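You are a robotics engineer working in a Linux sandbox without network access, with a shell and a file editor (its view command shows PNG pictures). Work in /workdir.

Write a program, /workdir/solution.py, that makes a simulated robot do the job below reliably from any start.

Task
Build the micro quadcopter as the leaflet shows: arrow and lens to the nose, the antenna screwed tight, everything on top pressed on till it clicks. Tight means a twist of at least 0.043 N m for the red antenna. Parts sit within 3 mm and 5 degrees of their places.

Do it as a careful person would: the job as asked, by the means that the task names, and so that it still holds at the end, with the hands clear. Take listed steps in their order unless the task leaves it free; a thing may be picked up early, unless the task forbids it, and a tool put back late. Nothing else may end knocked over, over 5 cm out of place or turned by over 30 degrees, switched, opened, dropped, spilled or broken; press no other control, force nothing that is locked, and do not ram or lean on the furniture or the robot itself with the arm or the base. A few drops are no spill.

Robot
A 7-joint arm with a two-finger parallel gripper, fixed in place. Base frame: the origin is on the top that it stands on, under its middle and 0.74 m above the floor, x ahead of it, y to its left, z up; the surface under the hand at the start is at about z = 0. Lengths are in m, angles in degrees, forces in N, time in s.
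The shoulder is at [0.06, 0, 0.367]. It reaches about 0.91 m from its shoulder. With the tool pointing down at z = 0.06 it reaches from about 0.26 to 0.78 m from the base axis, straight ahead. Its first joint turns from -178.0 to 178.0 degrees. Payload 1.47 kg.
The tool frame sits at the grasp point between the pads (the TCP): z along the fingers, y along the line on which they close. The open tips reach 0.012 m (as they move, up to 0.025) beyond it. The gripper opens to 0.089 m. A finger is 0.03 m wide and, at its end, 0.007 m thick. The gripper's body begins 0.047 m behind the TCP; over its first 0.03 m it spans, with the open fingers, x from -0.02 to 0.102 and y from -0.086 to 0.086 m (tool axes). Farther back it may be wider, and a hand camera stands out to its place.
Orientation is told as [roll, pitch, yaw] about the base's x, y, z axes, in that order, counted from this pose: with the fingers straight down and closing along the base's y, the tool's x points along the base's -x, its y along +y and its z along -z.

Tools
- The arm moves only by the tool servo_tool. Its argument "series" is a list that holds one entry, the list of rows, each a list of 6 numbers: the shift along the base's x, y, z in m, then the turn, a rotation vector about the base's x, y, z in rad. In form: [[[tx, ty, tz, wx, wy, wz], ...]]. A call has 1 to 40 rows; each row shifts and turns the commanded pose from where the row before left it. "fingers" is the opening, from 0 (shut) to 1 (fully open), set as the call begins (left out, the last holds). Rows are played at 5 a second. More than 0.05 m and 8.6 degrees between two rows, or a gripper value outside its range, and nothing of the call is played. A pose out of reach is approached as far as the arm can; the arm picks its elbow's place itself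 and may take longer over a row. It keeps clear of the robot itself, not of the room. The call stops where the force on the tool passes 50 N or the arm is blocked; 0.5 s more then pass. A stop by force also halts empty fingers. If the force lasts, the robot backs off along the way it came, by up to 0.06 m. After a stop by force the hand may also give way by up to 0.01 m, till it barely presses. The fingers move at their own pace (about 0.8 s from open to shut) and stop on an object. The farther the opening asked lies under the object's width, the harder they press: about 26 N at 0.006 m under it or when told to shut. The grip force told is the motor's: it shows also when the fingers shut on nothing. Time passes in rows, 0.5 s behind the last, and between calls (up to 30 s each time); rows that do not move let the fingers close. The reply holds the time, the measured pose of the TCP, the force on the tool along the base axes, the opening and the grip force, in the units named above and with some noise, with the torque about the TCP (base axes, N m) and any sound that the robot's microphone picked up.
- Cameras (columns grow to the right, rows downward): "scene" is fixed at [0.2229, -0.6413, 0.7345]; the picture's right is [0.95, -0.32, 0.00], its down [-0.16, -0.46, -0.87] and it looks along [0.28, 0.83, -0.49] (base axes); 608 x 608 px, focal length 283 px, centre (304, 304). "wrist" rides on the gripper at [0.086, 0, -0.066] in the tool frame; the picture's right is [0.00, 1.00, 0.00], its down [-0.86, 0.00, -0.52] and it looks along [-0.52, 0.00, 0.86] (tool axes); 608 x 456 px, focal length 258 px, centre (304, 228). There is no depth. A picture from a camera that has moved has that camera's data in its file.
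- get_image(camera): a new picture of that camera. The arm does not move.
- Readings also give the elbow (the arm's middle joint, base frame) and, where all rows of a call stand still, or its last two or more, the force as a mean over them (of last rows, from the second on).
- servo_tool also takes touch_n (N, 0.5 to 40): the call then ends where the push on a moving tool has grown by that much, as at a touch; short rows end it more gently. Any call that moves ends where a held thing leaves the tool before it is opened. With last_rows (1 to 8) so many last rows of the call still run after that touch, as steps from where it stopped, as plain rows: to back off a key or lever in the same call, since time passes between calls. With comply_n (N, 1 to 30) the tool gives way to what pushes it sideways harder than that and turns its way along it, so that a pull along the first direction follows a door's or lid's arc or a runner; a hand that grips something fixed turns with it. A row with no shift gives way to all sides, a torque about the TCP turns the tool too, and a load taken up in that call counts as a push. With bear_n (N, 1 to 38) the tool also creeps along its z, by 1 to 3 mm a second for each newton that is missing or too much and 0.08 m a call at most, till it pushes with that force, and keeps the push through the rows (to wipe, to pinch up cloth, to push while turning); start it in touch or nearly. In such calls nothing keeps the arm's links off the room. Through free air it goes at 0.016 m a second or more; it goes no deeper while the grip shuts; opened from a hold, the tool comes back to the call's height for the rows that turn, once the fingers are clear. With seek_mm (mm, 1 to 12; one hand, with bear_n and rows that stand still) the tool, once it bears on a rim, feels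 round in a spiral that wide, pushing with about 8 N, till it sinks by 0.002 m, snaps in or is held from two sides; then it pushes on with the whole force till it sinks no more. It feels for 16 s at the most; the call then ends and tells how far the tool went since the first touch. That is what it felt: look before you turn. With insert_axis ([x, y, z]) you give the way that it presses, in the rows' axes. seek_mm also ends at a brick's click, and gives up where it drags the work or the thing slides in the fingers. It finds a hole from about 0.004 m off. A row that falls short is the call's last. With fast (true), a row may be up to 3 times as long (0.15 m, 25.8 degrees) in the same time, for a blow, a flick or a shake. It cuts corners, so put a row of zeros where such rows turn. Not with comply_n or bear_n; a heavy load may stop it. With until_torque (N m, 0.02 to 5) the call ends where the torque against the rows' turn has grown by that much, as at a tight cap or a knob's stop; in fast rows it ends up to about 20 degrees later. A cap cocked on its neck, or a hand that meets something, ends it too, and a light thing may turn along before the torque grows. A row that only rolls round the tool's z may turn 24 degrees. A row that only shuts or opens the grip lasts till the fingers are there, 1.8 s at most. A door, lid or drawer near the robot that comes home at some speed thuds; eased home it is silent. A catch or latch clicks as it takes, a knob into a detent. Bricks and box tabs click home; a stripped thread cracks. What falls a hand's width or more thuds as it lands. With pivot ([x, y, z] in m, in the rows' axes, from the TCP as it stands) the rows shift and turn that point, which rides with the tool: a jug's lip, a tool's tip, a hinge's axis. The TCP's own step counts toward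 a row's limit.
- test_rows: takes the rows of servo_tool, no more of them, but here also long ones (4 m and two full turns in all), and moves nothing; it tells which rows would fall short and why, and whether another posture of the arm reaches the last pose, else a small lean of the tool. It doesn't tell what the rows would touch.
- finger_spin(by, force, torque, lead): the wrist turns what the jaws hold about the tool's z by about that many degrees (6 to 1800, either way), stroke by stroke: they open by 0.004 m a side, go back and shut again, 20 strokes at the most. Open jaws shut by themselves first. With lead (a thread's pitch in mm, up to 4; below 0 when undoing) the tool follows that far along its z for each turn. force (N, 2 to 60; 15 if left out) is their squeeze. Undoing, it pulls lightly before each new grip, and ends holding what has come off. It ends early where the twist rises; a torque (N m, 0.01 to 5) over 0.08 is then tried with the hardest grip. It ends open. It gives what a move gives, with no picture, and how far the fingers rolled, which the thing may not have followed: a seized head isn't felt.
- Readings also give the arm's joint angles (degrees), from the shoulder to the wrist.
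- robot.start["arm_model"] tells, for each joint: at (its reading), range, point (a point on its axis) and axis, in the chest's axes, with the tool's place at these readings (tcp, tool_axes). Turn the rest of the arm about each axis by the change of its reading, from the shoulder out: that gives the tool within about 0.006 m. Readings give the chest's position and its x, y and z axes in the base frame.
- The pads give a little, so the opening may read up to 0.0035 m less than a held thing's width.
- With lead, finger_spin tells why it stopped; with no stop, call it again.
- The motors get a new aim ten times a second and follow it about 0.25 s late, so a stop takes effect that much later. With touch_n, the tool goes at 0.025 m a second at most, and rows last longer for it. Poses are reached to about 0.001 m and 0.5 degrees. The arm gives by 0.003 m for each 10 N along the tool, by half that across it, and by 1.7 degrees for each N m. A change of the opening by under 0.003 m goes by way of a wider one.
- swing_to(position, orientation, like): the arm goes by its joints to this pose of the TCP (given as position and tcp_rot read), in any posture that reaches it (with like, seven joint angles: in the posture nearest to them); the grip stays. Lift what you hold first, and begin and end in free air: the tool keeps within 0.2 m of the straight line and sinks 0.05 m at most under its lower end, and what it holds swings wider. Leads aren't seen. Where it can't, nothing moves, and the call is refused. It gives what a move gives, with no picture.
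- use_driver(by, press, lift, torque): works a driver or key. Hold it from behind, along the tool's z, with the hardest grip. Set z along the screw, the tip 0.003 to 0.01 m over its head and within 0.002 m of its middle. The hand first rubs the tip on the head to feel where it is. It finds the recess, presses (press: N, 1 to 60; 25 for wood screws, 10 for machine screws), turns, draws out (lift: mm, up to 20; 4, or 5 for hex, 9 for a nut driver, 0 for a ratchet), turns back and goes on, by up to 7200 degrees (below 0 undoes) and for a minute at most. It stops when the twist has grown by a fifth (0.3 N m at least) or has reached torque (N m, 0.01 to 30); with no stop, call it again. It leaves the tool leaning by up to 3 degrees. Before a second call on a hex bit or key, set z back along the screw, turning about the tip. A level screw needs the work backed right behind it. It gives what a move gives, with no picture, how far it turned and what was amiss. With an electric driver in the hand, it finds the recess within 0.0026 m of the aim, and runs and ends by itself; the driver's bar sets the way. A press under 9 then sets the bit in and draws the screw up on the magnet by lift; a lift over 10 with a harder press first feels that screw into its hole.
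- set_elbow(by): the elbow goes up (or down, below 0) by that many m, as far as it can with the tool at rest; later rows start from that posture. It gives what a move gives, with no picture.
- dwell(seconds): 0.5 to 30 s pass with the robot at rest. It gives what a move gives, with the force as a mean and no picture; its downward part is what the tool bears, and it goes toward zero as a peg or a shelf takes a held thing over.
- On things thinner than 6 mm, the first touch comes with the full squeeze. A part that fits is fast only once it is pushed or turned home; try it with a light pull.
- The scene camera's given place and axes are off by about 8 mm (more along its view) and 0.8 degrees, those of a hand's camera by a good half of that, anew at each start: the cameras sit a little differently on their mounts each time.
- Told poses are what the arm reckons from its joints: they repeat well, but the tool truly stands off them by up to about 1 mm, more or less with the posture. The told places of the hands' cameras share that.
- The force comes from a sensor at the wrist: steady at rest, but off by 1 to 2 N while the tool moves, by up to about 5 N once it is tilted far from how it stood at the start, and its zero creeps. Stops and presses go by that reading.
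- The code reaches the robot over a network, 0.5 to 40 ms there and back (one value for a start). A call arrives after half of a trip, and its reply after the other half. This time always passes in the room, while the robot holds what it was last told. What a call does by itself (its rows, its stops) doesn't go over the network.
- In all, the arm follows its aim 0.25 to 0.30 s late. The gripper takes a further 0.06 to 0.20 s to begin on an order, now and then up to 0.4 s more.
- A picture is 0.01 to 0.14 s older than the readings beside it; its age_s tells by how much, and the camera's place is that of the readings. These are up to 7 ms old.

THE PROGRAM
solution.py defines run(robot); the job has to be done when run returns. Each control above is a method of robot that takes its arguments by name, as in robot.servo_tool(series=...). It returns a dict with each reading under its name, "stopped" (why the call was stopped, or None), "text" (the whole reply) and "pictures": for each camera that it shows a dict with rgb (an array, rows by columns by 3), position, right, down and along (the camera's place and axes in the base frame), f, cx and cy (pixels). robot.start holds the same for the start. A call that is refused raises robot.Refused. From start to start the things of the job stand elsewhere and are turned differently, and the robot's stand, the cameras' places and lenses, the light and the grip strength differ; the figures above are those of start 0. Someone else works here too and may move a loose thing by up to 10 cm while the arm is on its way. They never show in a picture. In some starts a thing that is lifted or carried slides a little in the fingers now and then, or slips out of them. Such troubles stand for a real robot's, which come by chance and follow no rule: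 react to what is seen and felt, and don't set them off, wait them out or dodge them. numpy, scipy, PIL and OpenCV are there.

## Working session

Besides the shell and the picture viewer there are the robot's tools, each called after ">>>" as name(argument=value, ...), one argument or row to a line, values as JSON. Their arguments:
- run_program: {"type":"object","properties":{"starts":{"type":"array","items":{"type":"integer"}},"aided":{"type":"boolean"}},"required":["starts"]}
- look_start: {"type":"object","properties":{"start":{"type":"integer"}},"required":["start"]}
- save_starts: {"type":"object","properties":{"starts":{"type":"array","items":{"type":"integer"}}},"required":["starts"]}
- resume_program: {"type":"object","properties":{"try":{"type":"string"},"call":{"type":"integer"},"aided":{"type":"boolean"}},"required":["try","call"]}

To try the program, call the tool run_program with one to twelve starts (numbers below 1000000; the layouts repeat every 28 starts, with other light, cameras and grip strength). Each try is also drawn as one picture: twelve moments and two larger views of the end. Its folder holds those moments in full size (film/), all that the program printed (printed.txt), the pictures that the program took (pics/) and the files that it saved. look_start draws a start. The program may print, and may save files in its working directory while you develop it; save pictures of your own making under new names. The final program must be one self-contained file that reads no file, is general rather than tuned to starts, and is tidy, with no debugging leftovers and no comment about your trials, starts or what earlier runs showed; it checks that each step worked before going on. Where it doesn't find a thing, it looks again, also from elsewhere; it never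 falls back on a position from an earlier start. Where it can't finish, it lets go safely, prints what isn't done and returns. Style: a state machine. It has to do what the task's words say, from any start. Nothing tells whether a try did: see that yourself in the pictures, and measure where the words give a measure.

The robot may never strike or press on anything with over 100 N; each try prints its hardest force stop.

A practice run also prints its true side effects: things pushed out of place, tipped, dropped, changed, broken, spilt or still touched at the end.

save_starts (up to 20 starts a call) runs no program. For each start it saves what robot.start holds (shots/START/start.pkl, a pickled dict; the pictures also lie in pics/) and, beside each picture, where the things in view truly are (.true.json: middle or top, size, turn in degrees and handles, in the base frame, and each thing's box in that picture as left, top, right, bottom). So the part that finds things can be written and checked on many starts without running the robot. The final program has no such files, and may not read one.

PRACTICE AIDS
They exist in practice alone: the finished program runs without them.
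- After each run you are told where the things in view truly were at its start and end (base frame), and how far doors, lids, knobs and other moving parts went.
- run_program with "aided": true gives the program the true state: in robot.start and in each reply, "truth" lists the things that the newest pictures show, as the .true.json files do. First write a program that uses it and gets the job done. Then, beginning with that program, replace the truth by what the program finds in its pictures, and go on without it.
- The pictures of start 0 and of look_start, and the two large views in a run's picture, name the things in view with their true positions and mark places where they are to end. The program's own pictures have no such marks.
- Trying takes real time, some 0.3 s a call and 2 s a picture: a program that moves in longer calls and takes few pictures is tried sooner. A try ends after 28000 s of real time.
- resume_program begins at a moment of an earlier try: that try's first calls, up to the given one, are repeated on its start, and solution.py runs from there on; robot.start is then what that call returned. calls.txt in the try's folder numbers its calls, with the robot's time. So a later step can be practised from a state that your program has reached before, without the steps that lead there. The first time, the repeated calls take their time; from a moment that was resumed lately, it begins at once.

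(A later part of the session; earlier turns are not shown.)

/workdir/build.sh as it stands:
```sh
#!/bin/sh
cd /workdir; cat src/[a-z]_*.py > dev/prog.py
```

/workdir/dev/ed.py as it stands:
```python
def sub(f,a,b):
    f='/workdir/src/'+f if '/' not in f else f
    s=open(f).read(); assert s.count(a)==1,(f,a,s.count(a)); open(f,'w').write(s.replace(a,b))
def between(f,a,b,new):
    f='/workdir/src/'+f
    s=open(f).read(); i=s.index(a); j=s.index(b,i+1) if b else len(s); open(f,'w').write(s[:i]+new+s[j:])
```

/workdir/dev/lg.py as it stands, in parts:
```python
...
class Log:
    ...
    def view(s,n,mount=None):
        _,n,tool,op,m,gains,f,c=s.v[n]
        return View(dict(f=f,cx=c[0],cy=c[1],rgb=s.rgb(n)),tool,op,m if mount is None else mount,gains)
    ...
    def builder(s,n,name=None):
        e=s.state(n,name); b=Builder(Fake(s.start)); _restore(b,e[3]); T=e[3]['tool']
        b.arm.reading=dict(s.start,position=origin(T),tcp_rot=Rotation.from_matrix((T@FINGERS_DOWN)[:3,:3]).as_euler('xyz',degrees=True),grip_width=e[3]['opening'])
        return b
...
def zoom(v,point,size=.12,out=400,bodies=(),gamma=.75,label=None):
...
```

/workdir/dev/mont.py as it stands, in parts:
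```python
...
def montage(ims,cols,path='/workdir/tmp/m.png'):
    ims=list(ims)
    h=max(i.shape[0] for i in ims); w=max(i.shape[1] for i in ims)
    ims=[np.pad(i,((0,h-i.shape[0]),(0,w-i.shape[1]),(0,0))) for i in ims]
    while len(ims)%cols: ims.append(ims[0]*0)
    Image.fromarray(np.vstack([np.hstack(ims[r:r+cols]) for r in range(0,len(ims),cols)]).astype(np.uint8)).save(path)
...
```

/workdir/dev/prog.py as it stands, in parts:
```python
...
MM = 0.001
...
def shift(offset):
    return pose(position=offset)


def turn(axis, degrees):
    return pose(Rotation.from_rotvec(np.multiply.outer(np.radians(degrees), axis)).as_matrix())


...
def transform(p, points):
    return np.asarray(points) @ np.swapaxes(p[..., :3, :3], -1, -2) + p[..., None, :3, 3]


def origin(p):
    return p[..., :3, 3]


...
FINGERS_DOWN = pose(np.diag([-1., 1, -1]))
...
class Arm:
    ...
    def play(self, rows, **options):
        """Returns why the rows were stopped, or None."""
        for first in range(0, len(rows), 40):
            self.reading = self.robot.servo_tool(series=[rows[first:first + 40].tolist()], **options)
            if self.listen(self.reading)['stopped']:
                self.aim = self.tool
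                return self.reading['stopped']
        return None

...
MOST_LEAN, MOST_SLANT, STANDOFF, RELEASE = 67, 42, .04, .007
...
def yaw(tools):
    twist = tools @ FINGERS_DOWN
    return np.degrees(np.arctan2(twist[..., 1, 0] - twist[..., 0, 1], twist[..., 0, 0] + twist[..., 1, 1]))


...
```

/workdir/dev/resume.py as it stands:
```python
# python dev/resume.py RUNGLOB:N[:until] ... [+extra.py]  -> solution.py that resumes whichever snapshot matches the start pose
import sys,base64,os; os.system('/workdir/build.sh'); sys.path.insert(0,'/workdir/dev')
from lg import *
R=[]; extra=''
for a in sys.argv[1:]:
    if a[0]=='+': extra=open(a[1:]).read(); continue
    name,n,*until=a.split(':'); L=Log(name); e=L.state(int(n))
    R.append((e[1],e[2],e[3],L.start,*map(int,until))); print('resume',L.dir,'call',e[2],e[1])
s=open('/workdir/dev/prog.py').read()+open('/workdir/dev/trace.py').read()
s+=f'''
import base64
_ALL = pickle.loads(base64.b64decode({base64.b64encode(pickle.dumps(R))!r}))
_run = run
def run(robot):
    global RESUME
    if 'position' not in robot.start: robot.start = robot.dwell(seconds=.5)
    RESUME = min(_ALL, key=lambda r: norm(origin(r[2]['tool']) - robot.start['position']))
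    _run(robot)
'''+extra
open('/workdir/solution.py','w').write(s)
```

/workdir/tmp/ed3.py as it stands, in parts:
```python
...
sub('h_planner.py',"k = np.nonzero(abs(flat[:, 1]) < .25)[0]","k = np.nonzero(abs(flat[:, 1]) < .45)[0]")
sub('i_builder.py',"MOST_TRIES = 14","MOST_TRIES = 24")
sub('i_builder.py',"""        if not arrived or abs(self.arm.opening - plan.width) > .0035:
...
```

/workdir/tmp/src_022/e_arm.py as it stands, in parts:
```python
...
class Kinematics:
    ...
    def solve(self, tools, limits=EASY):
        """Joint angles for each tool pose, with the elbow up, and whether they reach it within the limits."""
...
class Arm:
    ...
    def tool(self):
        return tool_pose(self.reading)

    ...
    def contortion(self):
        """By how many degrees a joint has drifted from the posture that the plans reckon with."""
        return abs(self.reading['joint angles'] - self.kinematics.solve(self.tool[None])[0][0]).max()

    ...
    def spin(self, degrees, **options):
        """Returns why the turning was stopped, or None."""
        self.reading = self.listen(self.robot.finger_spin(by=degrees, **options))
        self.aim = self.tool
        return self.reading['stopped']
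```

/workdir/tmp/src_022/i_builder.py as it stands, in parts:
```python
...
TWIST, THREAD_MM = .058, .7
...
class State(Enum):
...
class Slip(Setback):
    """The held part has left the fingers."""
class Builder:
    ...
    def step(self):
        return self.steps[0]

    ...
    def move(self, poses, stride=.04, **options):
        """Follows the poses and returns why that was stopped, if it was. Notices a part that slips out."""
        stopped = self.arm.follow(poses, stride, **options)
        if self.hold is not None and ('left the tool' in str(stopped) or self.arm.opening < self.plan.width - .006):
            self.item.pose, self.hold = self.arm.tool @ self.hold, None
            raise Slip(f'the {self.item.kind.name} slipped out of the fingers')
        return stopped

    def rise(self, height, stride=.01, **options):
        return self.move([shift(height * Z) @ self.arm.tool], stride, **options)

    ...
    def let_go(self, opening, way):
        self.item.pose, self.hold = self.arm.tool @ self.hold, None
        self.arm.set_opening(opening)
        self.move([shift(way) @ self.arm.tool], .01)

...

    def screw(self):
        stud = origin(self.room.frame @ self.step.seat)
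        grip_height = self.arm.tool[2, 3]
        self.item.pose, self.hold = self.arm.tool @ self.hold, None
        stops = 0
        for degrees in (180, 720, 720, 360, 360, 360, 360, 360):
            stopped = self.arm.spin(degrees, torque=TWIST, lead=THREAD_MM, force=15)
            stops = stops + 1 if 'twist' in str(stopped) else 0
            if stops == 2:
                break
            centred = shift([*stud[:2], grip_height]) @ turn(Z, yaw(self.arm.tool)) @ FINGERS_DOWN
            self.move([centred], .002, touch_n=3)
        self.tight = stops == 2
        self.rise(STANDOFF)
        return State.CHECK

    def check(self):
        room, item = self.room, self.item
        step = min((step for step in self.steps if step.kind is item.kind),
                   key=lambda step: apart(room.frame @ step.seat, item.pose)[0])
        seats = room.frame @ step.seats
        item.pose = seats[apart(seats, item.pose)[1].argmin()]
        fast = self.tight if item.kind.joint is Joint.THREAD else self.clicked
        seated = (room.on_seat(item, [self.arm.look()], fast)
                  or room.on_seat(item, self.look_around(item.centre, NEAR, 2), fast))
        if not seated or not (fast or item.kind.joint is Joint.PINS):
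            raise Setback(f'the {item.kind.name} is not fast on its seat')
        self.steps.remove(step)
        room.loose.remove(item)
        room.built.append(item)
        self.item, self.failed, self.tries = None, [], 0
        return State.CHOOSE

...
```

```bash
cd /workdir && cat > tmp/f2.py <<'E'
import sys; sys.path.insert(0,'/workdir/dev')
from lg import *
ims=[]
for name,ns in (('022_start60',(560,566,572,575)),('022_start66',(436,442,448,451))):
    L=Log(name); B=L.builder(ns[-1],'grip')
    for n in ns:
        v=L.view(n)
        ims.append(zoom(v,B.item.centre if n!=ns[0] else origin(v.tool),.11,450,label=str(n)))
montage(ims,cols=4)
E
python tmp/f2.py; grep -h "left the tool" runs/0[12]*/trace.txt | cut -c1-220 | sed 's/servo_tool//' | head -60
```

```text
  #118 t=183.4  4 {} p=[0.6138, 0.2145, 0.0884] rot=[-0.2, 0.1, -117.3] F=[-0.1, -0.2, 0.3] w=0.0 g=21.0 STOP stopped in row 4: the held thing left the tool; the commanded pose is now the measured one
  #173 t=253.3  14 {} p=[0.5318, 0.1645, 0.1091] rot=[0.2, -0.1, -144.6] F=[-1.5, -0.6, -0.2] w=0.0 g=20.6 STOP stopped in row 7: the held thing left the tool; the commanded pose is now the measured one
  #157 t=252.2  17 {} p=[0.4036, 0.2127, 0.1752] rot=[-0.9, -9.3, -136.6] F=[0.1, 0.0, 0.1] w=0.0 g=22.7 STOP stopped in row 11: the held thing left the tool; the commanded pose is now the measured one
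  #372 t=648.9  33 {} p=[0.5604, 0.215, 0.1846] rot=[1.5, 26.7, -171.1] F=[-2.3, 1.2, 0.7] w=0.0 g=22.3 j=[48, 18, -25, 133, -16, 6, 33] STOP stopped in row 22: the held thing left the tool; the commanded pose 
  #163 t=209.7  5 {} p=[0.3562, 0.3388, 0.1442] rot=[0.2, 0.6, -131.1] F=[0.3, -0.4, 0.1] w=0.0 g=19.6 j=[37, 14, 11, 133, -6, 32, 4] STOP stopped in row 3: the held thing left the tool; the commanded pose is n
  #223 t=403.9  6 {} p=[0.2766, 0.3187, 0.0885] rot=[0.3, 0.0, -123.8] F=[1.0, -0.1, 0.1] w=0.0 g=17.6 j=[46, 16, 8, 146, -8, 19, 6] STOP stopped in row 2: the held thing left the tool; the commanded pose is no
  #175 t=234.0  4 {'touch_n': 5} p=[0.5871, 0.2158, 0.0936] rot=[0.0, -0.3, -130.6] F=[0.4, -0.6, 0.4] w=0.0 g=20.4 j=[8, 40, 16, 103, -16, 39, -17] STOP stopped in row 2: the held thing left the tool; the comm
  #357 t=643.2  14 {} p=[0.4852, 0.2192, 0.0979] rot=[0.3, -0.2, 173.8] F=[-0.5, 2.2, -0.7] w=0.0 g=22.8 j=[43, 26, -15, 126, 13, 30, 24] STOP stopped in row 12: the held thing left the tool; the commanded pose
  #458 t=764.5  17 {} p=[0.6048, 0.2063, 0.0867] rot=[-8.2, 3.4, -138.1] F=[0.7, -1.0, -0.4] w=0.0 g=22.7 j=[19, 42, 0, 100, 14, 40, -35] STOP stopped in row 4: the held thing left the tool; the commanded pose 
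  #126 t=169.4  4 {} p=[0.6782, 0.3929, 0.0579] rot=[20.3, 59.6, -74.8] F=[-0.3, -0.4, 0.2] w=0.0 g=20.9 j=[-17, 94, 64, 77, -9, 20, -101] STOP stopped in row 4: the held thing left the tool; the commanded pose
  #562 t=883.9  34 {} p=[0.4745, 0.3214, 0.1127] rot=[-0.9, 0.0, 151.1] F=[-0.8, 0.4, 0.5] w=0.0 g=22.1 j=[42, 29, -5, 117, 5, 34, 63] STOP stopped in row 34: the held thing left the tool; the commanded pose is
  #209 t=279.0  5 {} p=[0.6561, 0.2206, 0.0841] rot=[-0.1, 19.6, -162.4] F=[0.8, -0.1, -0.1] w=0.0 g=22.5 j=[22, 43, -2, 106, 1, 11, 3] STOP stopped in row 5: the held thing left the tool; the commanded pose is
  #438 t=720.9  17 {} p=[0.4295, 0.2327, 0.1047] rot=[0.6, 10.1, 149.5] F=[0.6, -0.1, -0.5] w=0.0 g=22.3 j=[62, 20, -26, 139, -3, 20, 71] STOP stopped in row 17: the held thing left the tool; the commanded pose
```

View /workdir/tmp/m.png

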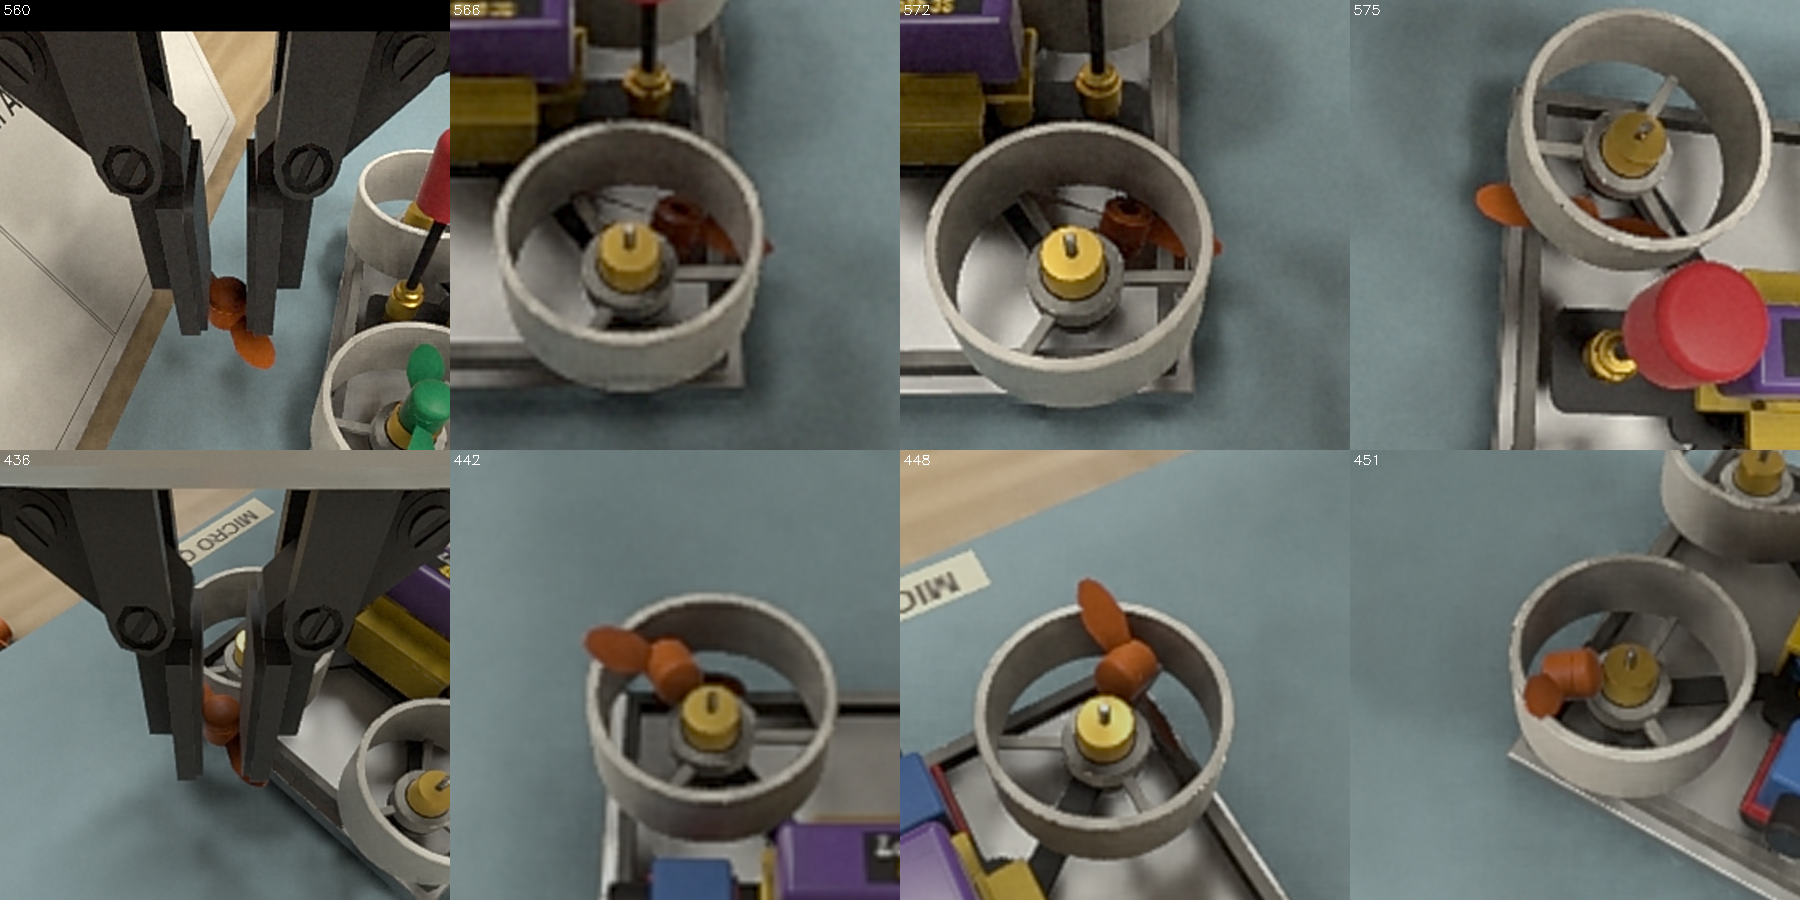

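```bash
cd /workdir && cat > tmp/f3.py <<'E'
import sys; sys.path.insert(0,'/workdir/dev')
from lg import *
L=Log('022_start56'); B=L.builder(186); F=B.room.frame
ims=[]
for n,p in ((218,(-50,42)),(218,(50,42)),(218,(50,-42)),(257,(50,42)),(257,(50,-42)),(209,(50,-42))):
    v=L.view(n); ims.append(zoom(v,transform(F,np.array([[*p,12]])*MM)[0],.07,500,gamma=.5,label=str(n)))
montage(ims,cols=3)
E
python tmp/f3.py; ls runs/022_start56; grep -n "pop" runs/0[12]*/trace.txt | cut -c1-250 | head -20
```

```text
calls.txt
film
film.png
log.pkl
pics
printed.txt
solution.py
trace.txt
runs/011_start0/trace.txt:261:  #205 t=301.1 servo_tool 11 {'touch_n': 10} p=[0.3696, 0.2797, 0.0845] rot=[-0.1, 0.5, 179.2] F=[-1.1, -0.8, 0.9] w=0.0581 g=25.5 STOP stopped in row 9: the force on the tool changed by as much as was asked; the command
runs/015_start10/trace.txt:206:  #176 t=260.0 servo_tool 11 {'touch_n': 10} p=[0.4756, 0.2803, 0.0892] rot=[-0.3, 0.1, -89.6] F=[-0.5, -0.1, 0.8] w=0.0168 g=27.6 STOP stopped in row 10: the force on the tool changed by as much as was asked; the comma
runs/015_start13/trace.txt:152:  #125 t=190.6 servo_tool 11 {'touch_n': 10} p=[0.4761, 0.2292, 0.0903] rot=[-1.5, 0.6, -89.1] F=[-0.5, -0.7, 0.1] w=0.0172 g=27.7 STOP stopped in row 9: the force on the tool changed by as much as was asked; the comman
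runs/015_start16/trace.txt:185:  #154 t=229.5 servo_tool 11 {'touch_n': 10} p=[0.4252, 0.2803, 0.0895] rot=[-0.3, -0.3, -89.2] F=[0.2, -0.4, 1.0] w=0.0168 g=19.7 STOP stopped in row 10: the force on the tool changed by as much as was asked; the comma
runs/015_start6/trace.txt:150:  #122 t=188.1 servo_tool 11 {'touch_n': 10} p=[0.476, 0.2799, 0.0888] rot=[0.0, -0.1, -89.6] F=[-0.3, -0.3, 0.2] w=0.0168 g=24.2 STOP stopped in row 10: the force on the tool changed by as much as was asked; the command
runs/015_start8/trace.txt:426:  #384 t=517.5 servo_tool 11 {'touch_n': 10} p=[0.4638, -0.0661, 0.0893] rot=[0.1, 0.0, -134.8] F=[-0.7, -0.4, 0.5] w=0.0167 g=27.9 STOP stopped in row 9: the force on the tool changed by as much as was asked; the comman
runs/020_start7/trace.txt:180:  #151 t=202.4 servo_tool 1 {} p=[0.4745, 0.23, 0.0896] rot=[-0.4, 0.5, 89.5] F=[-0.7, 2.1, 0.1] w=0.0169 g=28.0 j=[41, 26, -11, 127, 10, 27, 113] HEARD pop
runs/021_start17/trace.txt:470:  #396 t=510.1 servo_tool 1 {'fingers': 0.265} p=[0.4235, 0.2776, 0.0894] rot=[0.0, -0.2, 89.3] F=[0.1, -1.0, 0.6] w=0.0232 g=0.0 j=[57, 25, -18, 131, 18, 26, 115] HEARD pop
runs/022_start56/trace.txt:362:  #298 t=553.6 servo_tool 1 {} p=[0.3165, 0.237, 0.0884] rot=[0.7, -29.4, -5.5] F=[-0.1, 0.2, 1.3] w=0.0564 g=27.7 j=[64, 12, -17, 153, -99, 20, -30] HEARD pop
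runs/022_start56/trace.txt:855:  #711 t=974.5 servo_tool 1 {'fingers': 0.0} p=[0.3259, 0.2381, 0.0715] rot=[-0.6, 0.3, -134.9] F=[-2.8, -2.4, 13.2] w=0.0592 g=27.9 j=[37, 16, 4, 152, -2, 12, -2] HEARD pop
runs/022_start71/trace.txt:182:  #151 t=223.9 servo_tool 1 {'fingers': 0.265} p=[0.4736, 0.2287, 0.0898] rot=[-0.7, 0.9, 89.4] F=[0.5, -0.2, -0.3] w=0.024 g=0.1 j=[52, 28, -21, 127, 19, 28, 107] HEARD pop
runs/022_start72/trace.txt:114:  #98 t=140.6 servo_tool 1 {'fingers': 0.288} p=[0.4244, 0.242, 0.069] rot=[-0.5, 10.1, 89.3] F=[0.6, -0.9, -0.3] w=0.026 g=0.1 j=[59, 29, -22, 130, 5, 29, 126] HEARD pop
runs/022_start73/trace.txt:200:  #165 t=218.9 servo_tool 1 {'fingers': 0.265} p=[0.4251, 0.2798, 0.0901] rot=[-0.6, 0.2, 89.4] F=[0.1, -0.4, 0.2] w=0.024 g=0.1 j=[66, 27, -27, 130, 25, 27, 110] HEARD pop
```

View /workdir/tmp/m.png

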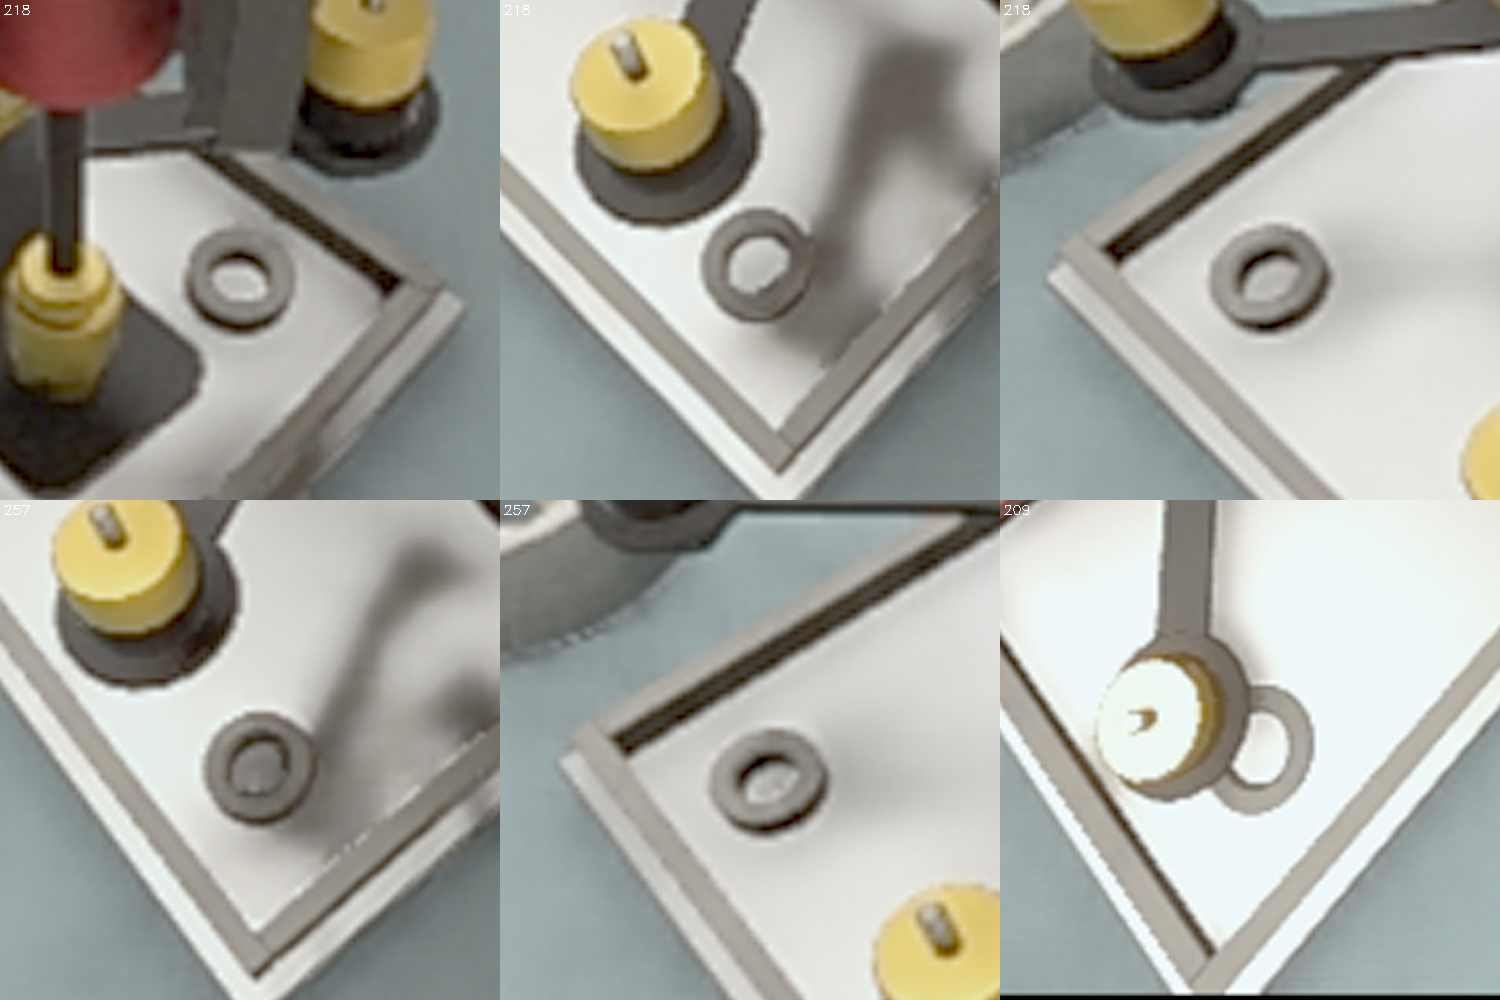

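```bash
cd /workdir && cat src/c_vision.py src/d_search.py
```

```text
# -------------------------------------------------------------------------------------------- hand

FULL_OPENING = 0.0889
FINGERS_DOWN = pose(np.diag([-1., 1, -1]))


def fingertip(opening):
    """How far the fingertips reach beyond the TCP."""
    return np.sqrt(.055 ** 2 - (opening / 2 - .009) ** 2) - .03004


def finger_solids(opening):
    pad, tip = opening / MM / 2, fingertip(opening) / MM
    sections = [(15, pad, pad + 7, tip), (15, pad, pad + 12, tip - 38), (17, pad + 2, pad + 35, tip - 56),
                (19, 12, 72, -100)]
    slices = [box(-x, x, inner, outer, z - .1, z) for x, inner, outer, z in sections]
    return [solid for pair in zip(slices, slices[1:]) for solid in mirrored(np.vstack(pair), Y)]


@lru_cache(maxsize=None)
def hand_model(opening_mm):
    """The hand as a shape in the tool's frame, and points along its edges."""
    camera = prism([(39, -60), (96, -60), (111, -80), (111, -128), (39, -128)], -51, 51)[:, [0, 2, 1]]
    knuckle = box(-21, 21, 45, 79 + opening_mm / 8, -100, min(opening_mm / 2 - 80, -45))
    shape = Shape(painted('black', *finger_solids(opening_mm * MM), *mirrored(knuckle, Y), camera,
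                          box(-43, 43, -64, 64, -170, -72)))
    place, *_, solid = shape.edges
    return shape, np.vstack([shape.corners, place[solid < 2][::2], place[solid >= 2][::12]])


def hand(opening):
    return hand_model(round(opening / MM))


# ------------------------------------------------------------------------------------------ vision

class View:
    """One wrist picture, with its colours evened out. Its camera stands at tool @ mount."""

    def __init__(self, picture, tool, opening, mount, gains=1):
        self.tool, self.opening, self.mount = tool, opening, mount
        self.focal, self.centre = picture['f'], np.array([picture['cx'], picture['cy']])
        rgb = picture['rgb'] * np.float32(gains)
        self.rgb = rgb * np.float32(125 / np.median(rgb[:len(rgb) * 2 // 3:4, ::4].max(-1)))

    @property
    def camera(self):
        return self.tool @ self.mount

    def pixels(self, local):
        return self.centre + self.focal * local[..., :2] / np.maximum(local[..., 2:], .01)

    def project(self, points):
        return self.pixels(transform(inverse(self.camera), points))

    def rays(self, pixels):
        local = np.concatenate([(pixels - self.centre) / self.focal, np.ones_like(pixels[..., :1])], -1)
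        return unit(local @ self.camera[:3, :3].T)

    def sample(self, pixels, image=None, method=cv2.INTER_LINEAR):
        image = self.rgb if image is None else image
        at = (pixels - .5).astype(np.float32).reshape(-1, pixels.shape[-2], 2)
        values = [cv2.remap(image, at[k:k + 30000], None, method) for k in range(0, len(at), 30000)]
        return np.concatenate(values).reshape(pixels.shape[:-1] + image.shape[2:])

    @cached_property
    def free(self):
        """1 where the picture shows the room, 0 where it may show the hand."""
        mask = np.zeros(self.rgb.shape[:2], np.uint8)
        mask[3:int(self.centre[1] + .62 * self.focal), 3:-3] = 1
        for solid in finger_solids(self.opening):
            corners = self.pixels(transform(inverse(self.mount), solid * MM))
            cv2.fillConvexPoly(mask, cv2.convexHull(corners.astype(np.int32)), 0)
        return cv2.erode(mask, np.ones((5, 5))).astype(np.float32)

    def shows(self, points):
        return self.sample(self.project(points), self.free) > .5


@dataclass
class Sight:
    """A view of a body, with the bodies that may hide it. The body's pose is sought in the given frame."""
    view: View
    hiding: list = field(default_factory=list)
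    in_hand: bool = False
    frame: np.ndarray = field(default_factory=pose)

    @property
    def camera(self):
        return inverse(self.frame) @ self.view.camera

    def features(self, shape, poses, exact):
        """The outline and the patches of the shape at each pose, and the poses from the camera."""
        local = inverse(self.camera) @ poses
        eyes = origin(inverse(local))
        if not exact:
            return *shape.sketch(eyes), local
        count = 500 if shape.radius > .05 else 220
        return shape.outline(eyes[0], count)[None], shape.patches(eyes[0], 150)[None], local

    def seen(self, points, exact):
        """Which of these points (camera frame) nothing known stands in front of."""
        pixels = self.view.pixels(points)
        seen = self.view.sample(pixels, self.view.free) > .5
        if self.in_hand:
            between_fingers = abs(transform(self.view.mount, points)[..., 1]) < self.view.opening / 2 + 2.5 * MM
            seen |= between_fingers & (abs(pixels - self.view.centre) < self.view.centre - 4).all(-1)
        for shape, at in self.hiding if exact else []:
            camera = inverse(at) @ self.camera
            rays = points[0] @ camera[:3, :3].T
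            near = norm(np.cross(unit(rays), shape.middle - origin(camera)), axis=1) < shape.radius
            if near.any():
                seen[0, near] &= shape.cast(origin(camera), rays[near])[1] > .995
        return seen

    def match(self, outline, local, reach, exact):
        """Looks across each model edge for the picture's edge, up to reach pixels either way.

        Returns the points in the camera frame, the gradient of their pixel offsets, the offsets
        found, the strength of each edge (0 to 1) and which points are in sight.
        """
        view = self.view
        points = transform(local, outline[..., :3])
        across = unit((outline[..., 3:6] @ np.swapaxes(local[:, :3, :3], 1, 2))[..., :2])
        step = max(reach / 6, .5 if exact else .75)
        gap = max(1, round(1.5 / step))
        half = int(np.ceil(reach / step))
        offsets = np.arange(-half - gap, half + gap + 1) * step
        lines = view.pixels(points)[..., None, :] + offsets[:, None] * across[..., None, :]
        if exact:
            along = across[..., None, ::-1] * (1, -1)
            rgb = sum(view.sample(lines + k * along, method=cv2.INTER_CUBIC) for k in (-1, 0, 1)) / 3
        else:
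            rgb = view.sample(lines)
        inside = outline[..., 6:7].astype(int)
        own = likeness(rgb, inside)
        before, after = own[..., :-2 * gap], own[..., 2 * gap:]
        alike = outline[..., 7:8] == inside
        colour = np.where(alike, .8 * np.minimum(before, after), before * (1 - .7 * after))
        pale = (inside == COLOURS.index('white')) | (inside == COLOURS.index('shaded'))
        colour = np.where(pale, .3 + .7 * np.maximum(colour, .6 * before), colour)
        span = max(1, round(.9 / step))
        change = np.roll(rgb, -span, -2) - np.roll(rgb, span, -2)
        change = np.sqrt(np.einsum('...i,...i', change, change))[..., gap:-gap]
        offsets = offsets[gap:-gap]
        strength = colour * change / (change + 14) * 1.25
        best = (strength * np.exp(-.5 * (offsets / reach) ** 2)).argmax(-1)[..., None]
        for _ in range(2 if exact else 0):
            best = np.clip(best, 1, 2 * half - 1)
            best = best - 1 + np.take_along_axis(change, best + [-1, 0, 1], -1).argmax(-1)[..., None]
        best = np.clip(best, 1, 2 * half - 1)
        a, b, c = np.moveaxis(np.take_along_axis(change, best + [-1, 0, 1], -1), -1, 0)
        found = offsets[best[..., 0]] + step * np.clip((c - a) / np.maximum(4 * b - 2 * a - 2 * c, 1e-3), -1, 1)
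        slant = -(across * points[..., :2]).sum(-1, keepdims=True) / points[..., 2:]
        gradient = np.concatenate([across, slant], -1) * view.focal / points[..., 2:]
        strength = np.minimum(np.take_along_axis(strength, best, -1)[..., 0], 1)
        return points, gradient, found, strength, self.seen(points, exact)


# How far a fit may stray from its guess: along x, y, z (m) and about them (rad).
LOOSE = (.02, .02, .02, 1, 1, 1)
FLAT = (.02, .02, 1e-5, 1e-4, 1e-4, 1)
LEVEL = (.02, .02, .01, .02, .02, 1)
STILL = (.0006, .0006, .0006, .02, .012, .1)
SLIDING = (.0006, .0006, .005, .02, .012, .1)
SWINGING = (.0006, .0006, .005, .02, .5, .3)


def robust_step(jacobian, offsets, weights, reach, drift, sigma):
    """The step that best explains the edge offsets, given the drift so far from a prior guess."""
    stiffness, step = 1 / np.square(sigma), np.zeros_like(drift)
    for spread in (reach, reach / 2, reach / 4):
        residual = offsets - np.einsum('nki,ni->nk', jacobian, step)
        weighted = np.swapaxes(jacobian * (weights / (1 + (residual / spread) ** 2))[..., None], 1, 2)
        step = np.linalg.solve(weighted @ jacobian + np.diag(stiffness),
                               weighted @ offsets[..., None] - (stiffness * drift)[..., None])[..., 0]
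    return step


def pose_jacobian(camera, points, gradient, pivots):
    gradient = gradient @ camera[:3, :3].T
    return np.concatenate([gradient, np.cross(transform(camera, points) - pivots[:, None], gradient)], -1)


def refine(shape, sights, poses, reaches, sigma=LOOSE, exact=False):
    """Draws each of the poses toward the edges in the pictures; an exact fit takes a single pose."""
    start = poses = poses @ shift(shape.middle)
    for reach in reaches:
        rows = []
        for sight in sights:
            outline, _, local = sight.features(shape, poses @ shift(-shape.middle), exact)
            points, gradient, found, strength, seen = sight.match(outline, local, reach, exact)
            weights = strength * seen * 150 / max(outline.shape[1], 1) / reach
            rows.append((pose_jacobian(sight.camera, points, gradient, origin(poses)), found, weights))
        rows = [np.concatenate(column, 1) for column in zip(*rows)]
        poses = advance(poses, robust_step(*rows, reach, difference(start, poses), sigma))
    return poses @ shift(-shape.middle)


def agreement(shape, sights, poses, exact=False):
    """How well the pictures bear out each pose, from 0 to 1."""
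    total, weight = 0, 1e-6
    for sight in sights:
        outline, patches, local = sight.features(shape, poses, exact)
        _, _, found, strength, seen = sight.match(outline, local, 2, exact)
        edges = (strength * np.exp(-.5 * (found / (.8 if exact else 1.1)) ** 2) * seen).sum(1)
        points = transform(local, patches[..., :3])
        shown = sight.seen(points, exact)
        colours = likeness(sight.view.sample(sight.view.pixels(points)), patches[..., 3].astype(int))
        share = seen.mean(1)
        total += share * (.6 * edges / (seen.sum(1) + 1) + .4 * (colours * shown).sum(1) / (shown.sum(1) + 1))
        weight += share
    return total / np.maximum(weight, .5)


def polish(shape, sights, start, sigma=LOOSE, reaches=(2.5, 1.5, 1.5)):
    fitted = refine(shape, sights, start[None], reaches, sigma, exact=True)
    return fitted[0], agreement(shape, sights, fitted, exact=True)[0]


def best_fit(fits):
    return max(fits, key=lambda fit: fit[1])


def locate(shape, sight, guess, sigma):
    """The best fit of a body that may stand a few cm beside the guess, with its score."""
    offsets = np.linspace(-.032, .032, 9)
    poses = refine(shape, [sight], shift(grid(offsets, offsets, [0])) @ guess, (8, 6, 4, 3, 2), sigma)
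    poses = distinct(poses, agreement(shape, [sight], poses), 4)
    return best_fit(polish(shape, [sight], p, sigma) for p in poses)


def calibrate(shape, sights, start):
    """Fits the camera's mount together with the pose of a body that lies flat; returns both.

    The first rounds go by where each picture alone puts the body, the later ones by the edges.
    """
    mount = told = sights[0].view.mount
    body, alone = start, [locate(shape, sight, start, LEVEL) for sight in sights]
    alone = [(inverse(sight.camera) @ fitted, score) for sight, (fitted, score) in zip(sights, alone)]
    for reach in (40, 20, 10, 4, 3, 2, 1.5, 1.5):
        rows = []
        for sight, (fitted, score) in zip(sights, alone):
            outline, _, local = sight.features(shape, body[None], True)
            points, gradient, found, strength, seen = sight.match(outline, local, reach, True)
            if reach > 5:
                found = (gradient * (transform(fitted, outline[..., :3]) - points)).sum(-1)
                strength = ramp(score, .3, .6)
            of_body = pose_jacobian(sight.camera, points, gradient, origin(body)[None])
            of_mount = -pose_jacobian(mount, points, gradient, origin(mount)[None])
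            rows.append((np.concatenate([of_body, of_mount], -1), found, strength * seen / reach))
        rows = [np.concatenate(column, 1) for column in zip(*rows)]
        drift = np.r_[difference(start, body), difference(told, mount)][None]
        step = robust_step(*rows, reach, drift, FLAT + (.005,) * 3 + (.01,) * 3)[0]
        body, mount = advance(body, step[:6]), advance(mount, step[6:])
        for sight in sights:
            sight.view.mount = mount
    return body, mount


def colour_centre(colour, sights, guess, radius):
    """The point near guess on which the pictures centre a patch of this colour."""
    point = guess
    disc = grid(*[np.linspace(-1, 1, 41)] * 2)
    disc = disc[norm(disc, axis=1) < 1]
    for _ in range(3):
        stiffness = np.diag([1e-3, 1e-3, .05])
        pull = stiffness @ guess
        for sight in sights:
            view, local = sight.view, transform(inverse(sight.camera), point[None])[0]
            pixels = view.pixels(local) + disc * radius * view.focal / max(local[2], .05)
            weights = likeness(view.sample(pixels), COLOURS.index(colour)) ** 2
            weights *= view.sample(pixels, view.free)
            if weights.mean() > .005:
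                ray = unit(sight.camera[:3, :3] @ np.r_[weights @ pixels / weights.sum() - view.centre, view.focal])
                across = np.eye(3) - np.outer(ray, ray)
                stiffness, pull = stiffness + across, pull + across @ origin(sight.camera)
        point = np.linalg.solve(stiffness, pull)
    return point


def blending(shape, colour, sights, fitted):
    """How much of what lies just around a fitted body has the body's own colour."""
    total, count = 0, 1
    for sight in sights:
        outline, _, local = sight.features(shape, fitted[None], True)
        outward = (outline[0, :, 3:6] * (outline[0, :, :3] - shape.middle)).sum(1)
        rim = outline[:, (outline[0, :, 7] == NOTHING) & (outward > .4 * outward.max(initial=0))]
        points = transform(local, rim[..., :3] + 3 * MM * rim[..., 3:6])
        if points.size:
            seen = sight.seen(points, True)
            alike = likeness(sight.view.sample(sight.view.pixels(points)), COLOURS.index(colour))
            total += (ramp(alike, .6, 1) * seen).sum()
            count += seen.sum()
    return total / count


def distinct(poses, scores, count, degrees=12):
    """The best of the poses, leaving out those that repeat a better one."""
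    kept = []
    for k in np.argsort(-scores):
        twins = (np.einsum('nij,ij->n', poses[kept, :3, :3], poses[k, :3, :3]) > 1 + 2 * np.cos(np.radians(degrees)))
        if not (twins & (norm(origin(poses[kept]) - origin(poses[k]), axis=1) < 3 * MM)).any():
            kept.append(k)
        if len(kept) == count:
            break
    return poses[kept]


def turns_about_middle(shape, group):
    return shift(shape.middle) @ pose(Rotation.create_group(group).as_matrix()) @ shift(-shape.middle)


def read_label(shape, sights, fits):
    """Tells the half turns of a labelled box apart, by how its label stands out from the blank end of that face."""
    label = shape.patch('label')
    if not len(label):
        return fits
    blank = label[label[:, 1] > MM - label[:, 1].min()] * (1, -1, 1)

    def evidence(at):
        total = weight = 0
        for sight in sights:
            view, local = sight.view, inverse(sight.camera) @ at
            facing = max(unit(origin(inverse(local)) - label.mean(0))[2], 0)
            inside, beside = (likeness(view.sample(view.pixels(transform(local, points))), COLOURS.index('label'))
                              for points in (label, blank))
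            total, weight = total + facing ** 2 * (inside.mean() - beside.mean() - .3), weight + facing ** 2
        return total / max(weight, .5)

    return [(at, score + .3 * evidence(at)) for p, score in fits for at in p @ turns_about_middle(shape, 'D2')]


def search(kind, sights, guess, likely, implausible):
    """Finds a part in any attitude near guess, or at one of the likely poses. Returns (pose, score) pairs."""
    shape, patch = kind.shape, kind.shape.patch(kind.colour)
    centre = patch.mean(0)
    point = colour_centre(kind.colour, sights, guess, norm(patch - centre, axis=1).max() + 6 * MM)
    tilts = np.array([align(Z, up) for up in [Z, -Z, *directions(36)]])
    poses = shift(point) @ (tilts[:, None] @ turn(Z, kind.spins)).reshape(-1, 4, 4) @ shift(-centre)
    scale = np.mean([s.view.focal / norm(origin(s.camera) - point) for s in sights])
    far = float(np.clip(.25 * shape.radius * scale, 4, 12))

    def narrow(poses, reaches, count, sigma=LOOSE):
        poses = refine(shape, sights, poses, reaches, sigma)
        return distinct(poses, agreement(shape, sights, poses) - implausible(poses), count)

    likely = narrow(likely, (far * .6, 4, 3, 2), 2, FLAT)
    poses = narrow(poses, (far, far * .7, 4), 30)
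    poses = narrow(poses, (far * .6, 4, 3, 2), 6)
    twins = poses[0] @ turns_about_middle(shape, 'O')
    poses = narrow(np.concatenate([poses, twins]), (far * .6, 4, 3, 2), 4)
    fits = [polish(shape, sights, p) for p in [*poses, *likely]]
    return [(p, score - implausible(p[None])[0]) for p, score in fits]


def fit_in_hand(shape, view, hold):
    """Fits a held body, which may have slid down and swung about the pads. Returns its hold and a score."""
    closing = view.tool[:3, 1]
    level = shift(origin(view.tool)) @ turn(Z, np.degrees(np.arctan2(-closing[0], closing[1])))
    sights, guess = [Sight(view, in_hand=True, frame=level)], inverse(level) @ view.tool @ hold
    middle = shift(shape.middle)
    pivot = origin(guess @ middle)
    fits = [polish(shape, sights, guess, STILL, (4, 3, 2, 1.5))]
    for sigma, swings in ((SLIDING, [0]), (SWINGING, [-25, 0, 25])):
        moves = shift(pivot - np.outer([0, .003, .007, .012], Z))[:, None] @ turn(Y, swings) @ shift(-pivot)
        poses = refine(shape, sights, moves.reshape(-1, 4, 4) @ guess, (10, 7, 5, 3), sigma)
        fits += [polish(shape, sights, p, sigma) for p in distinct(poses, agreement(shape, sights, poses), 2, 5)]

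    def merit(fit):
        moved, turned = apart(guess @ middle, fit[0] @ middle)
        return fit[1] - .04 * ramp(moved, .001, .002) - .14 * ramp(turned, 1, 10)

    fitted, score = max(fits, key=merit)
    return inverse(view.tool) @ level @ fitted, score
```

```bash
cd /workdir && cat > tmp/p1.py <<'E'
import sys; sys.path.insert(0,'/workdir/dev')
from ed import *
between('i_builder.py','    def screw(self):','    def check(self):','''    def screw(self):
        """Starts the thread without letting go, then spins the antenna on until it has twice taken the twist."""
        stud, grip_height = origin(self.room.frame @ self.step.seat), self.arm.tool[2, 3]
        turns = np.arange(10, 140, 10)
        self.move(shift(stud - np.outer(turns / 360, THREAD_MM * MM * Z)) @ turn(Z, -turns) @ shift(-stud)
                  @ self.arm.tool)
        self.let_go(self.plan.width + 1.5 * RELEASE, 0 * Z)
        stops = 0
        for degrees in (540, 720, 360, 360, 360, 360, 360):
            self.move([shift([*stud[:2], grip_height]) @ turn(Z, yaw(self.arm.tool)) @ FINGERS_DOWN], .002, touch_n=3)
            stopped = str(self.arm.spin(degrees, torque=TWIST, lead=THREAD_MM, force=15))
            if 'hold nothing' in stopped:
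                raise Slip('the antenna has fallen off its stud')
            stops = stops + 1 if 'twist' in stopped else 0
            if stops == 2:
                break
        self.tight = stops == 2
        self.rise(STANDOFF)
        return State.CHECK

''')
sub('e_arm.py',"""        return abs(self.reading['joint angles'] - self.kinematics.solve(self.tool[None])[0][0]).max()""",
"""        drift = self.reading['joint angles'] - self.kinematics.solve(self.tool[None])[0][0]
        return abs(drift).max()""")
E
cat dev/ed.py; grep -n "straighten \[" runs/02[12]*/trace.txt | cut -c1-200
```

```text
def sub(f,a,b):
    f='/workdir/src/'+f if '/' not in f else f
    s=open(f).read(); assert s.count(a)==1,(f,a,s.count(a)); open(f,'w').write(s.replace(a,b))
def between(f,a,b,new):
    f='/workdir/src/'+f
    s=open(f).read(); i=s.index(a); j=s.index(b,i+1) if b else len(s); open(f,'w').write(s[:i]+new+s[j:])
runs/021_start2/trace.txt:473:  !! straighten [73.8, 8.8, -43.7, 161.3, 27.5, 13.8, -56.4] vs [ 24.   6.   0. 162.   1.  12. -38.]
runs/021_start25/trace.txt:260:  !! straighten [-79.1, -8.9, 54.7, 162.6, 18.5, 23.7, 78.2] vs [-29.  -6.  -0. 163.  -0.  23.  91.]
runs/021_start25/trace.txt:379:  !! straighten [70.1, -10.8, -153.7, 150.8, -13.3, 19.9, 33.5] vs [-81.   9.   0. 151.   1.  19.  23.]
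runs/022_start61/trace.txt:278:  !! straighten [5.7, -1.2, 52.0, 168.4, 28.1, 20.4, 30.3] vs [ 59.  -1.  -2. 169.  25.  20.  33.]
runs/022_start64/trace.txt:257:  !! straighten [31.7, 10.0, -47.5, 155.4, -92.0, 2.3, -58.9] vs [-27.   7.  11. 156. -93.  10. -61.]
runs/022_start69/trace.txt:255:  !! straighten [59.3, 22.4, -26.1, 121.1, 15.1, 39.7, 170.4] vs [  34.   20.    0.  121.    0.   39. -179.]
runs/022_start72/trace.txt:297:  !! straighten [-16.3, -0.9, 73.9, 167.6, 20.7, 21.4, 21.8] vs [ 58.  -0.  -1. 168.  18.  21.  23.]
runs/022_start74/trace.txt:365:  !! straighten [107.9, -13.5, -92.2, 172.6, 57.7, 13.8, -85.9] vs [ 31.   1. -11. 170.  75.  26. -97.]
```

```bash
cd /workdir && sed -i '/^sub(.e_arm/,$d' tmp/p1.py && python tmp/p1.py && python dev/resume.py 022_start56:188:5 022_start69:191:5; sed -n 186,192p runs/022_start56/calls.txt | cut -c1-150
```

```text
resume /workdir/runs/022_start56 call 188 screw
resume /workdir/runs/022_start69 call 191 screw
186 250.3 s get_image
187 251.7 s servo_tool
188 253.5 s servo_tool
189 269.7 s finger_spin
190 271.1 s servo_tool
191 319.3 s finger_spin
192 320.2 s servo_tool
```

>>> resume_program(
  try="022_start56",
  call=188,
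)

```text
start 56: the program ran to its end; ended at 391 s after 15 calls; force stops 0; side effects: none; picture: runs/023_start56/film.png
truly, at the start (base frame, m): green flight controller middle [0.553, 0.336, 0.025], turned 11.0 degrees; blue camera middle [0.252, 0.205, 0.028], turned -8.0 degrees; yellow cover middle [0.614, 0.215, 0.031], turned -27.0 degrees; slim purple battery middle [0.611, 0.116, 0.01], turned 100.0 degrees; red antenna middle [0.21, 0.232, 0.048], turned -66.0 degrees; white duct middle [0.187, 0.154, 0.029], turned 162.0 degrees; white duct middle [0.115, 0.376, 0.029], turned -124.0 degrees; white duct middle [0.427, 0.156, 0.029], turned -147.0 degrees; white duct middle [0.478, 0.384, 0.029], turned 168.0 degrees; orange propeller middle [0.272, 0.107, 0.007], turned -138.0 degrees; orange propeller middle [0.717, 0.339, 0.007], turned -179.0 degrees; green propeller middle [0.348, 0.107, 0.007], turned -30.0 degrees; green propeller middle [0.633, 0.389, 0.025], turned 159.0 degrees; carbon frame middle [0.375, 0.28, 0.042], turned 0.0 degrees; quadcopter leaflet middle [0.403, 0.542, 0.133], turned -2.0 degrees; blue jig board middle [0.375, 0.28, 0.017], turned 0.0 degrees
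truly, at the end (base frame, m): blue camera middle [0.375, 0.228, 0.047], turned -1.0 degrees; yellow cover middle [0.375, 0.28, 0.05], turned 0.0 degrees; slim purple battery middle [0.375, 0.28, 0.066], turned 0.0 degrees; red antenna middle [0.375, 0.327, 0.072], turned 146.0 degrees; white duct middle [0.187, 0.154, 0.029], turned 162.0 degrees; white duct middle [0.115, 0.376, 0.029], turned -124.0 degrees; white duct middle [0.427, 0.156, 0.029], turned -147.0 degrees; white duct middle [0.478, 0.384, 0.029], turned 168.0 degrees; orange propeller middle [0.272, 0.107, 0.007], turned -138.0 degrees; orange propeller middle [0.717, 0.339, 0.007], turned -179.0 degrees; green propeller middle [0.348, 0.107, 0.007], turned -30.0 degrees; green propeller middle [0.633, 0.389, 0.025], turned 159.0 degrees; carbon frame middle [0.375, 0.28, 0.042], turned 0.0 degrees; blue jig board middle [0.375, 0.28, 0.017], turned 0.0 degrees; quadcopter leaflet middle [0.403, 0.542, 0.133], turned -2.0 degrees
Not done: duct, duct, duct, duct, orange propeller, green propeller, green propeller, orange propeller.
clock 390.9 calls 203 cpu 1 rss 157
```

>>> resume_program(
  try="022_start69",
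  call=191,
)

```text
start 69: the program ran to its end; ended at 386 s after 15 calls; force stops 0; side effects: none; picture: runs/024_start69/film.png
truly, at the start (base frame, m): green flight controller middle [0.608, 0.041, 0.007], turned -69.0 degrees; blue camera middle [0.441, 0.059, 0.01], turned -114.0 degrees; yellow cover middle [0.72, 0.168, 0.031], turned -136.0 degrees; slim purple battery middle [0.501, 0.077, 0.021], turned -38.0 degrees; red antenna middle [0.253, 0.101, 0.048], turned 109.0 degrees; white duct middle [0.297, 0.331, 0.029], turned 175.0 degrees; white duct middle [0.287, 0.155, 0.029], turned -3.0 degrees; white duct middle [0.292, 0.238, 0.029], turned 173.0 degrees; white duct middle [0.312, 0.039, 0.011], turned -170.0 degrees; orange propeller middle [0.79, 0.278, 0.007], turned -131.0 degrees; orange propeller middle [0.725, 0.355, 0.025], turned -97.0 degrees; green propeller middle [0.618, 0.117, 0.025], turned -17.0 degrees; green propeller middle [0.606, 0.313, 0.025], turned -81.0 degrees; carbon frame middle [0.475, 0.23, 0.042], turned 0.0 degrees; blue jig board middle [0.475, 0.23, 0.017], turned 0.0 degrees
truly, at the end (base frame, m): blue camera middle [0.475, 0.178, 0.047], turned 0.0 degrees; yellow cover middle [0.475, 0.23, 0.05], turned 0.0 degrees; slim purple battery middle [0.475, 0.23, 0.066], turned 1.0 degrees; red antenna middle [0.475, 0.277, 0.072], turned -38.0 degrees; white duct middle [0.297, 0.331, 0.029], turned 175.0 degrees; white duct middle [0.287, 0.155, 0.029], turned -3.0 degrees; white duct middle [0.292, 0.238, 0.029], turned 173.0 degrees; white duct middle [0.312, 0.039, 0.011], turned -170.0 degrees; orange propeller middle [0.79, 0.278, 0.007], turned -131.0 degrees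; orange propeller middle [0.725, 0.355, 0.025], turned -97.0 degrees; green propeller middle [0.618, 0.117, 0.025], turned -17.0 degrees; green propeller middle [0.606, 0.313, 0.025], turned -81.0 degrees; carbon frame middle [0.475, 0.23, 0.042], turned 0.0 degrees; blue jig board middle [0.475, 0.23, 0.017], turned 0.0 degrees; quadcopter leaflet middle [0.402, 0.503, 0.133], turned 3.0 degrees
Not done: duct, duct, duct, duct, orange propeller, green propeller, green propeller, orange propeller.
clock 386.4 calls 206 cpu 1 rss 156
```

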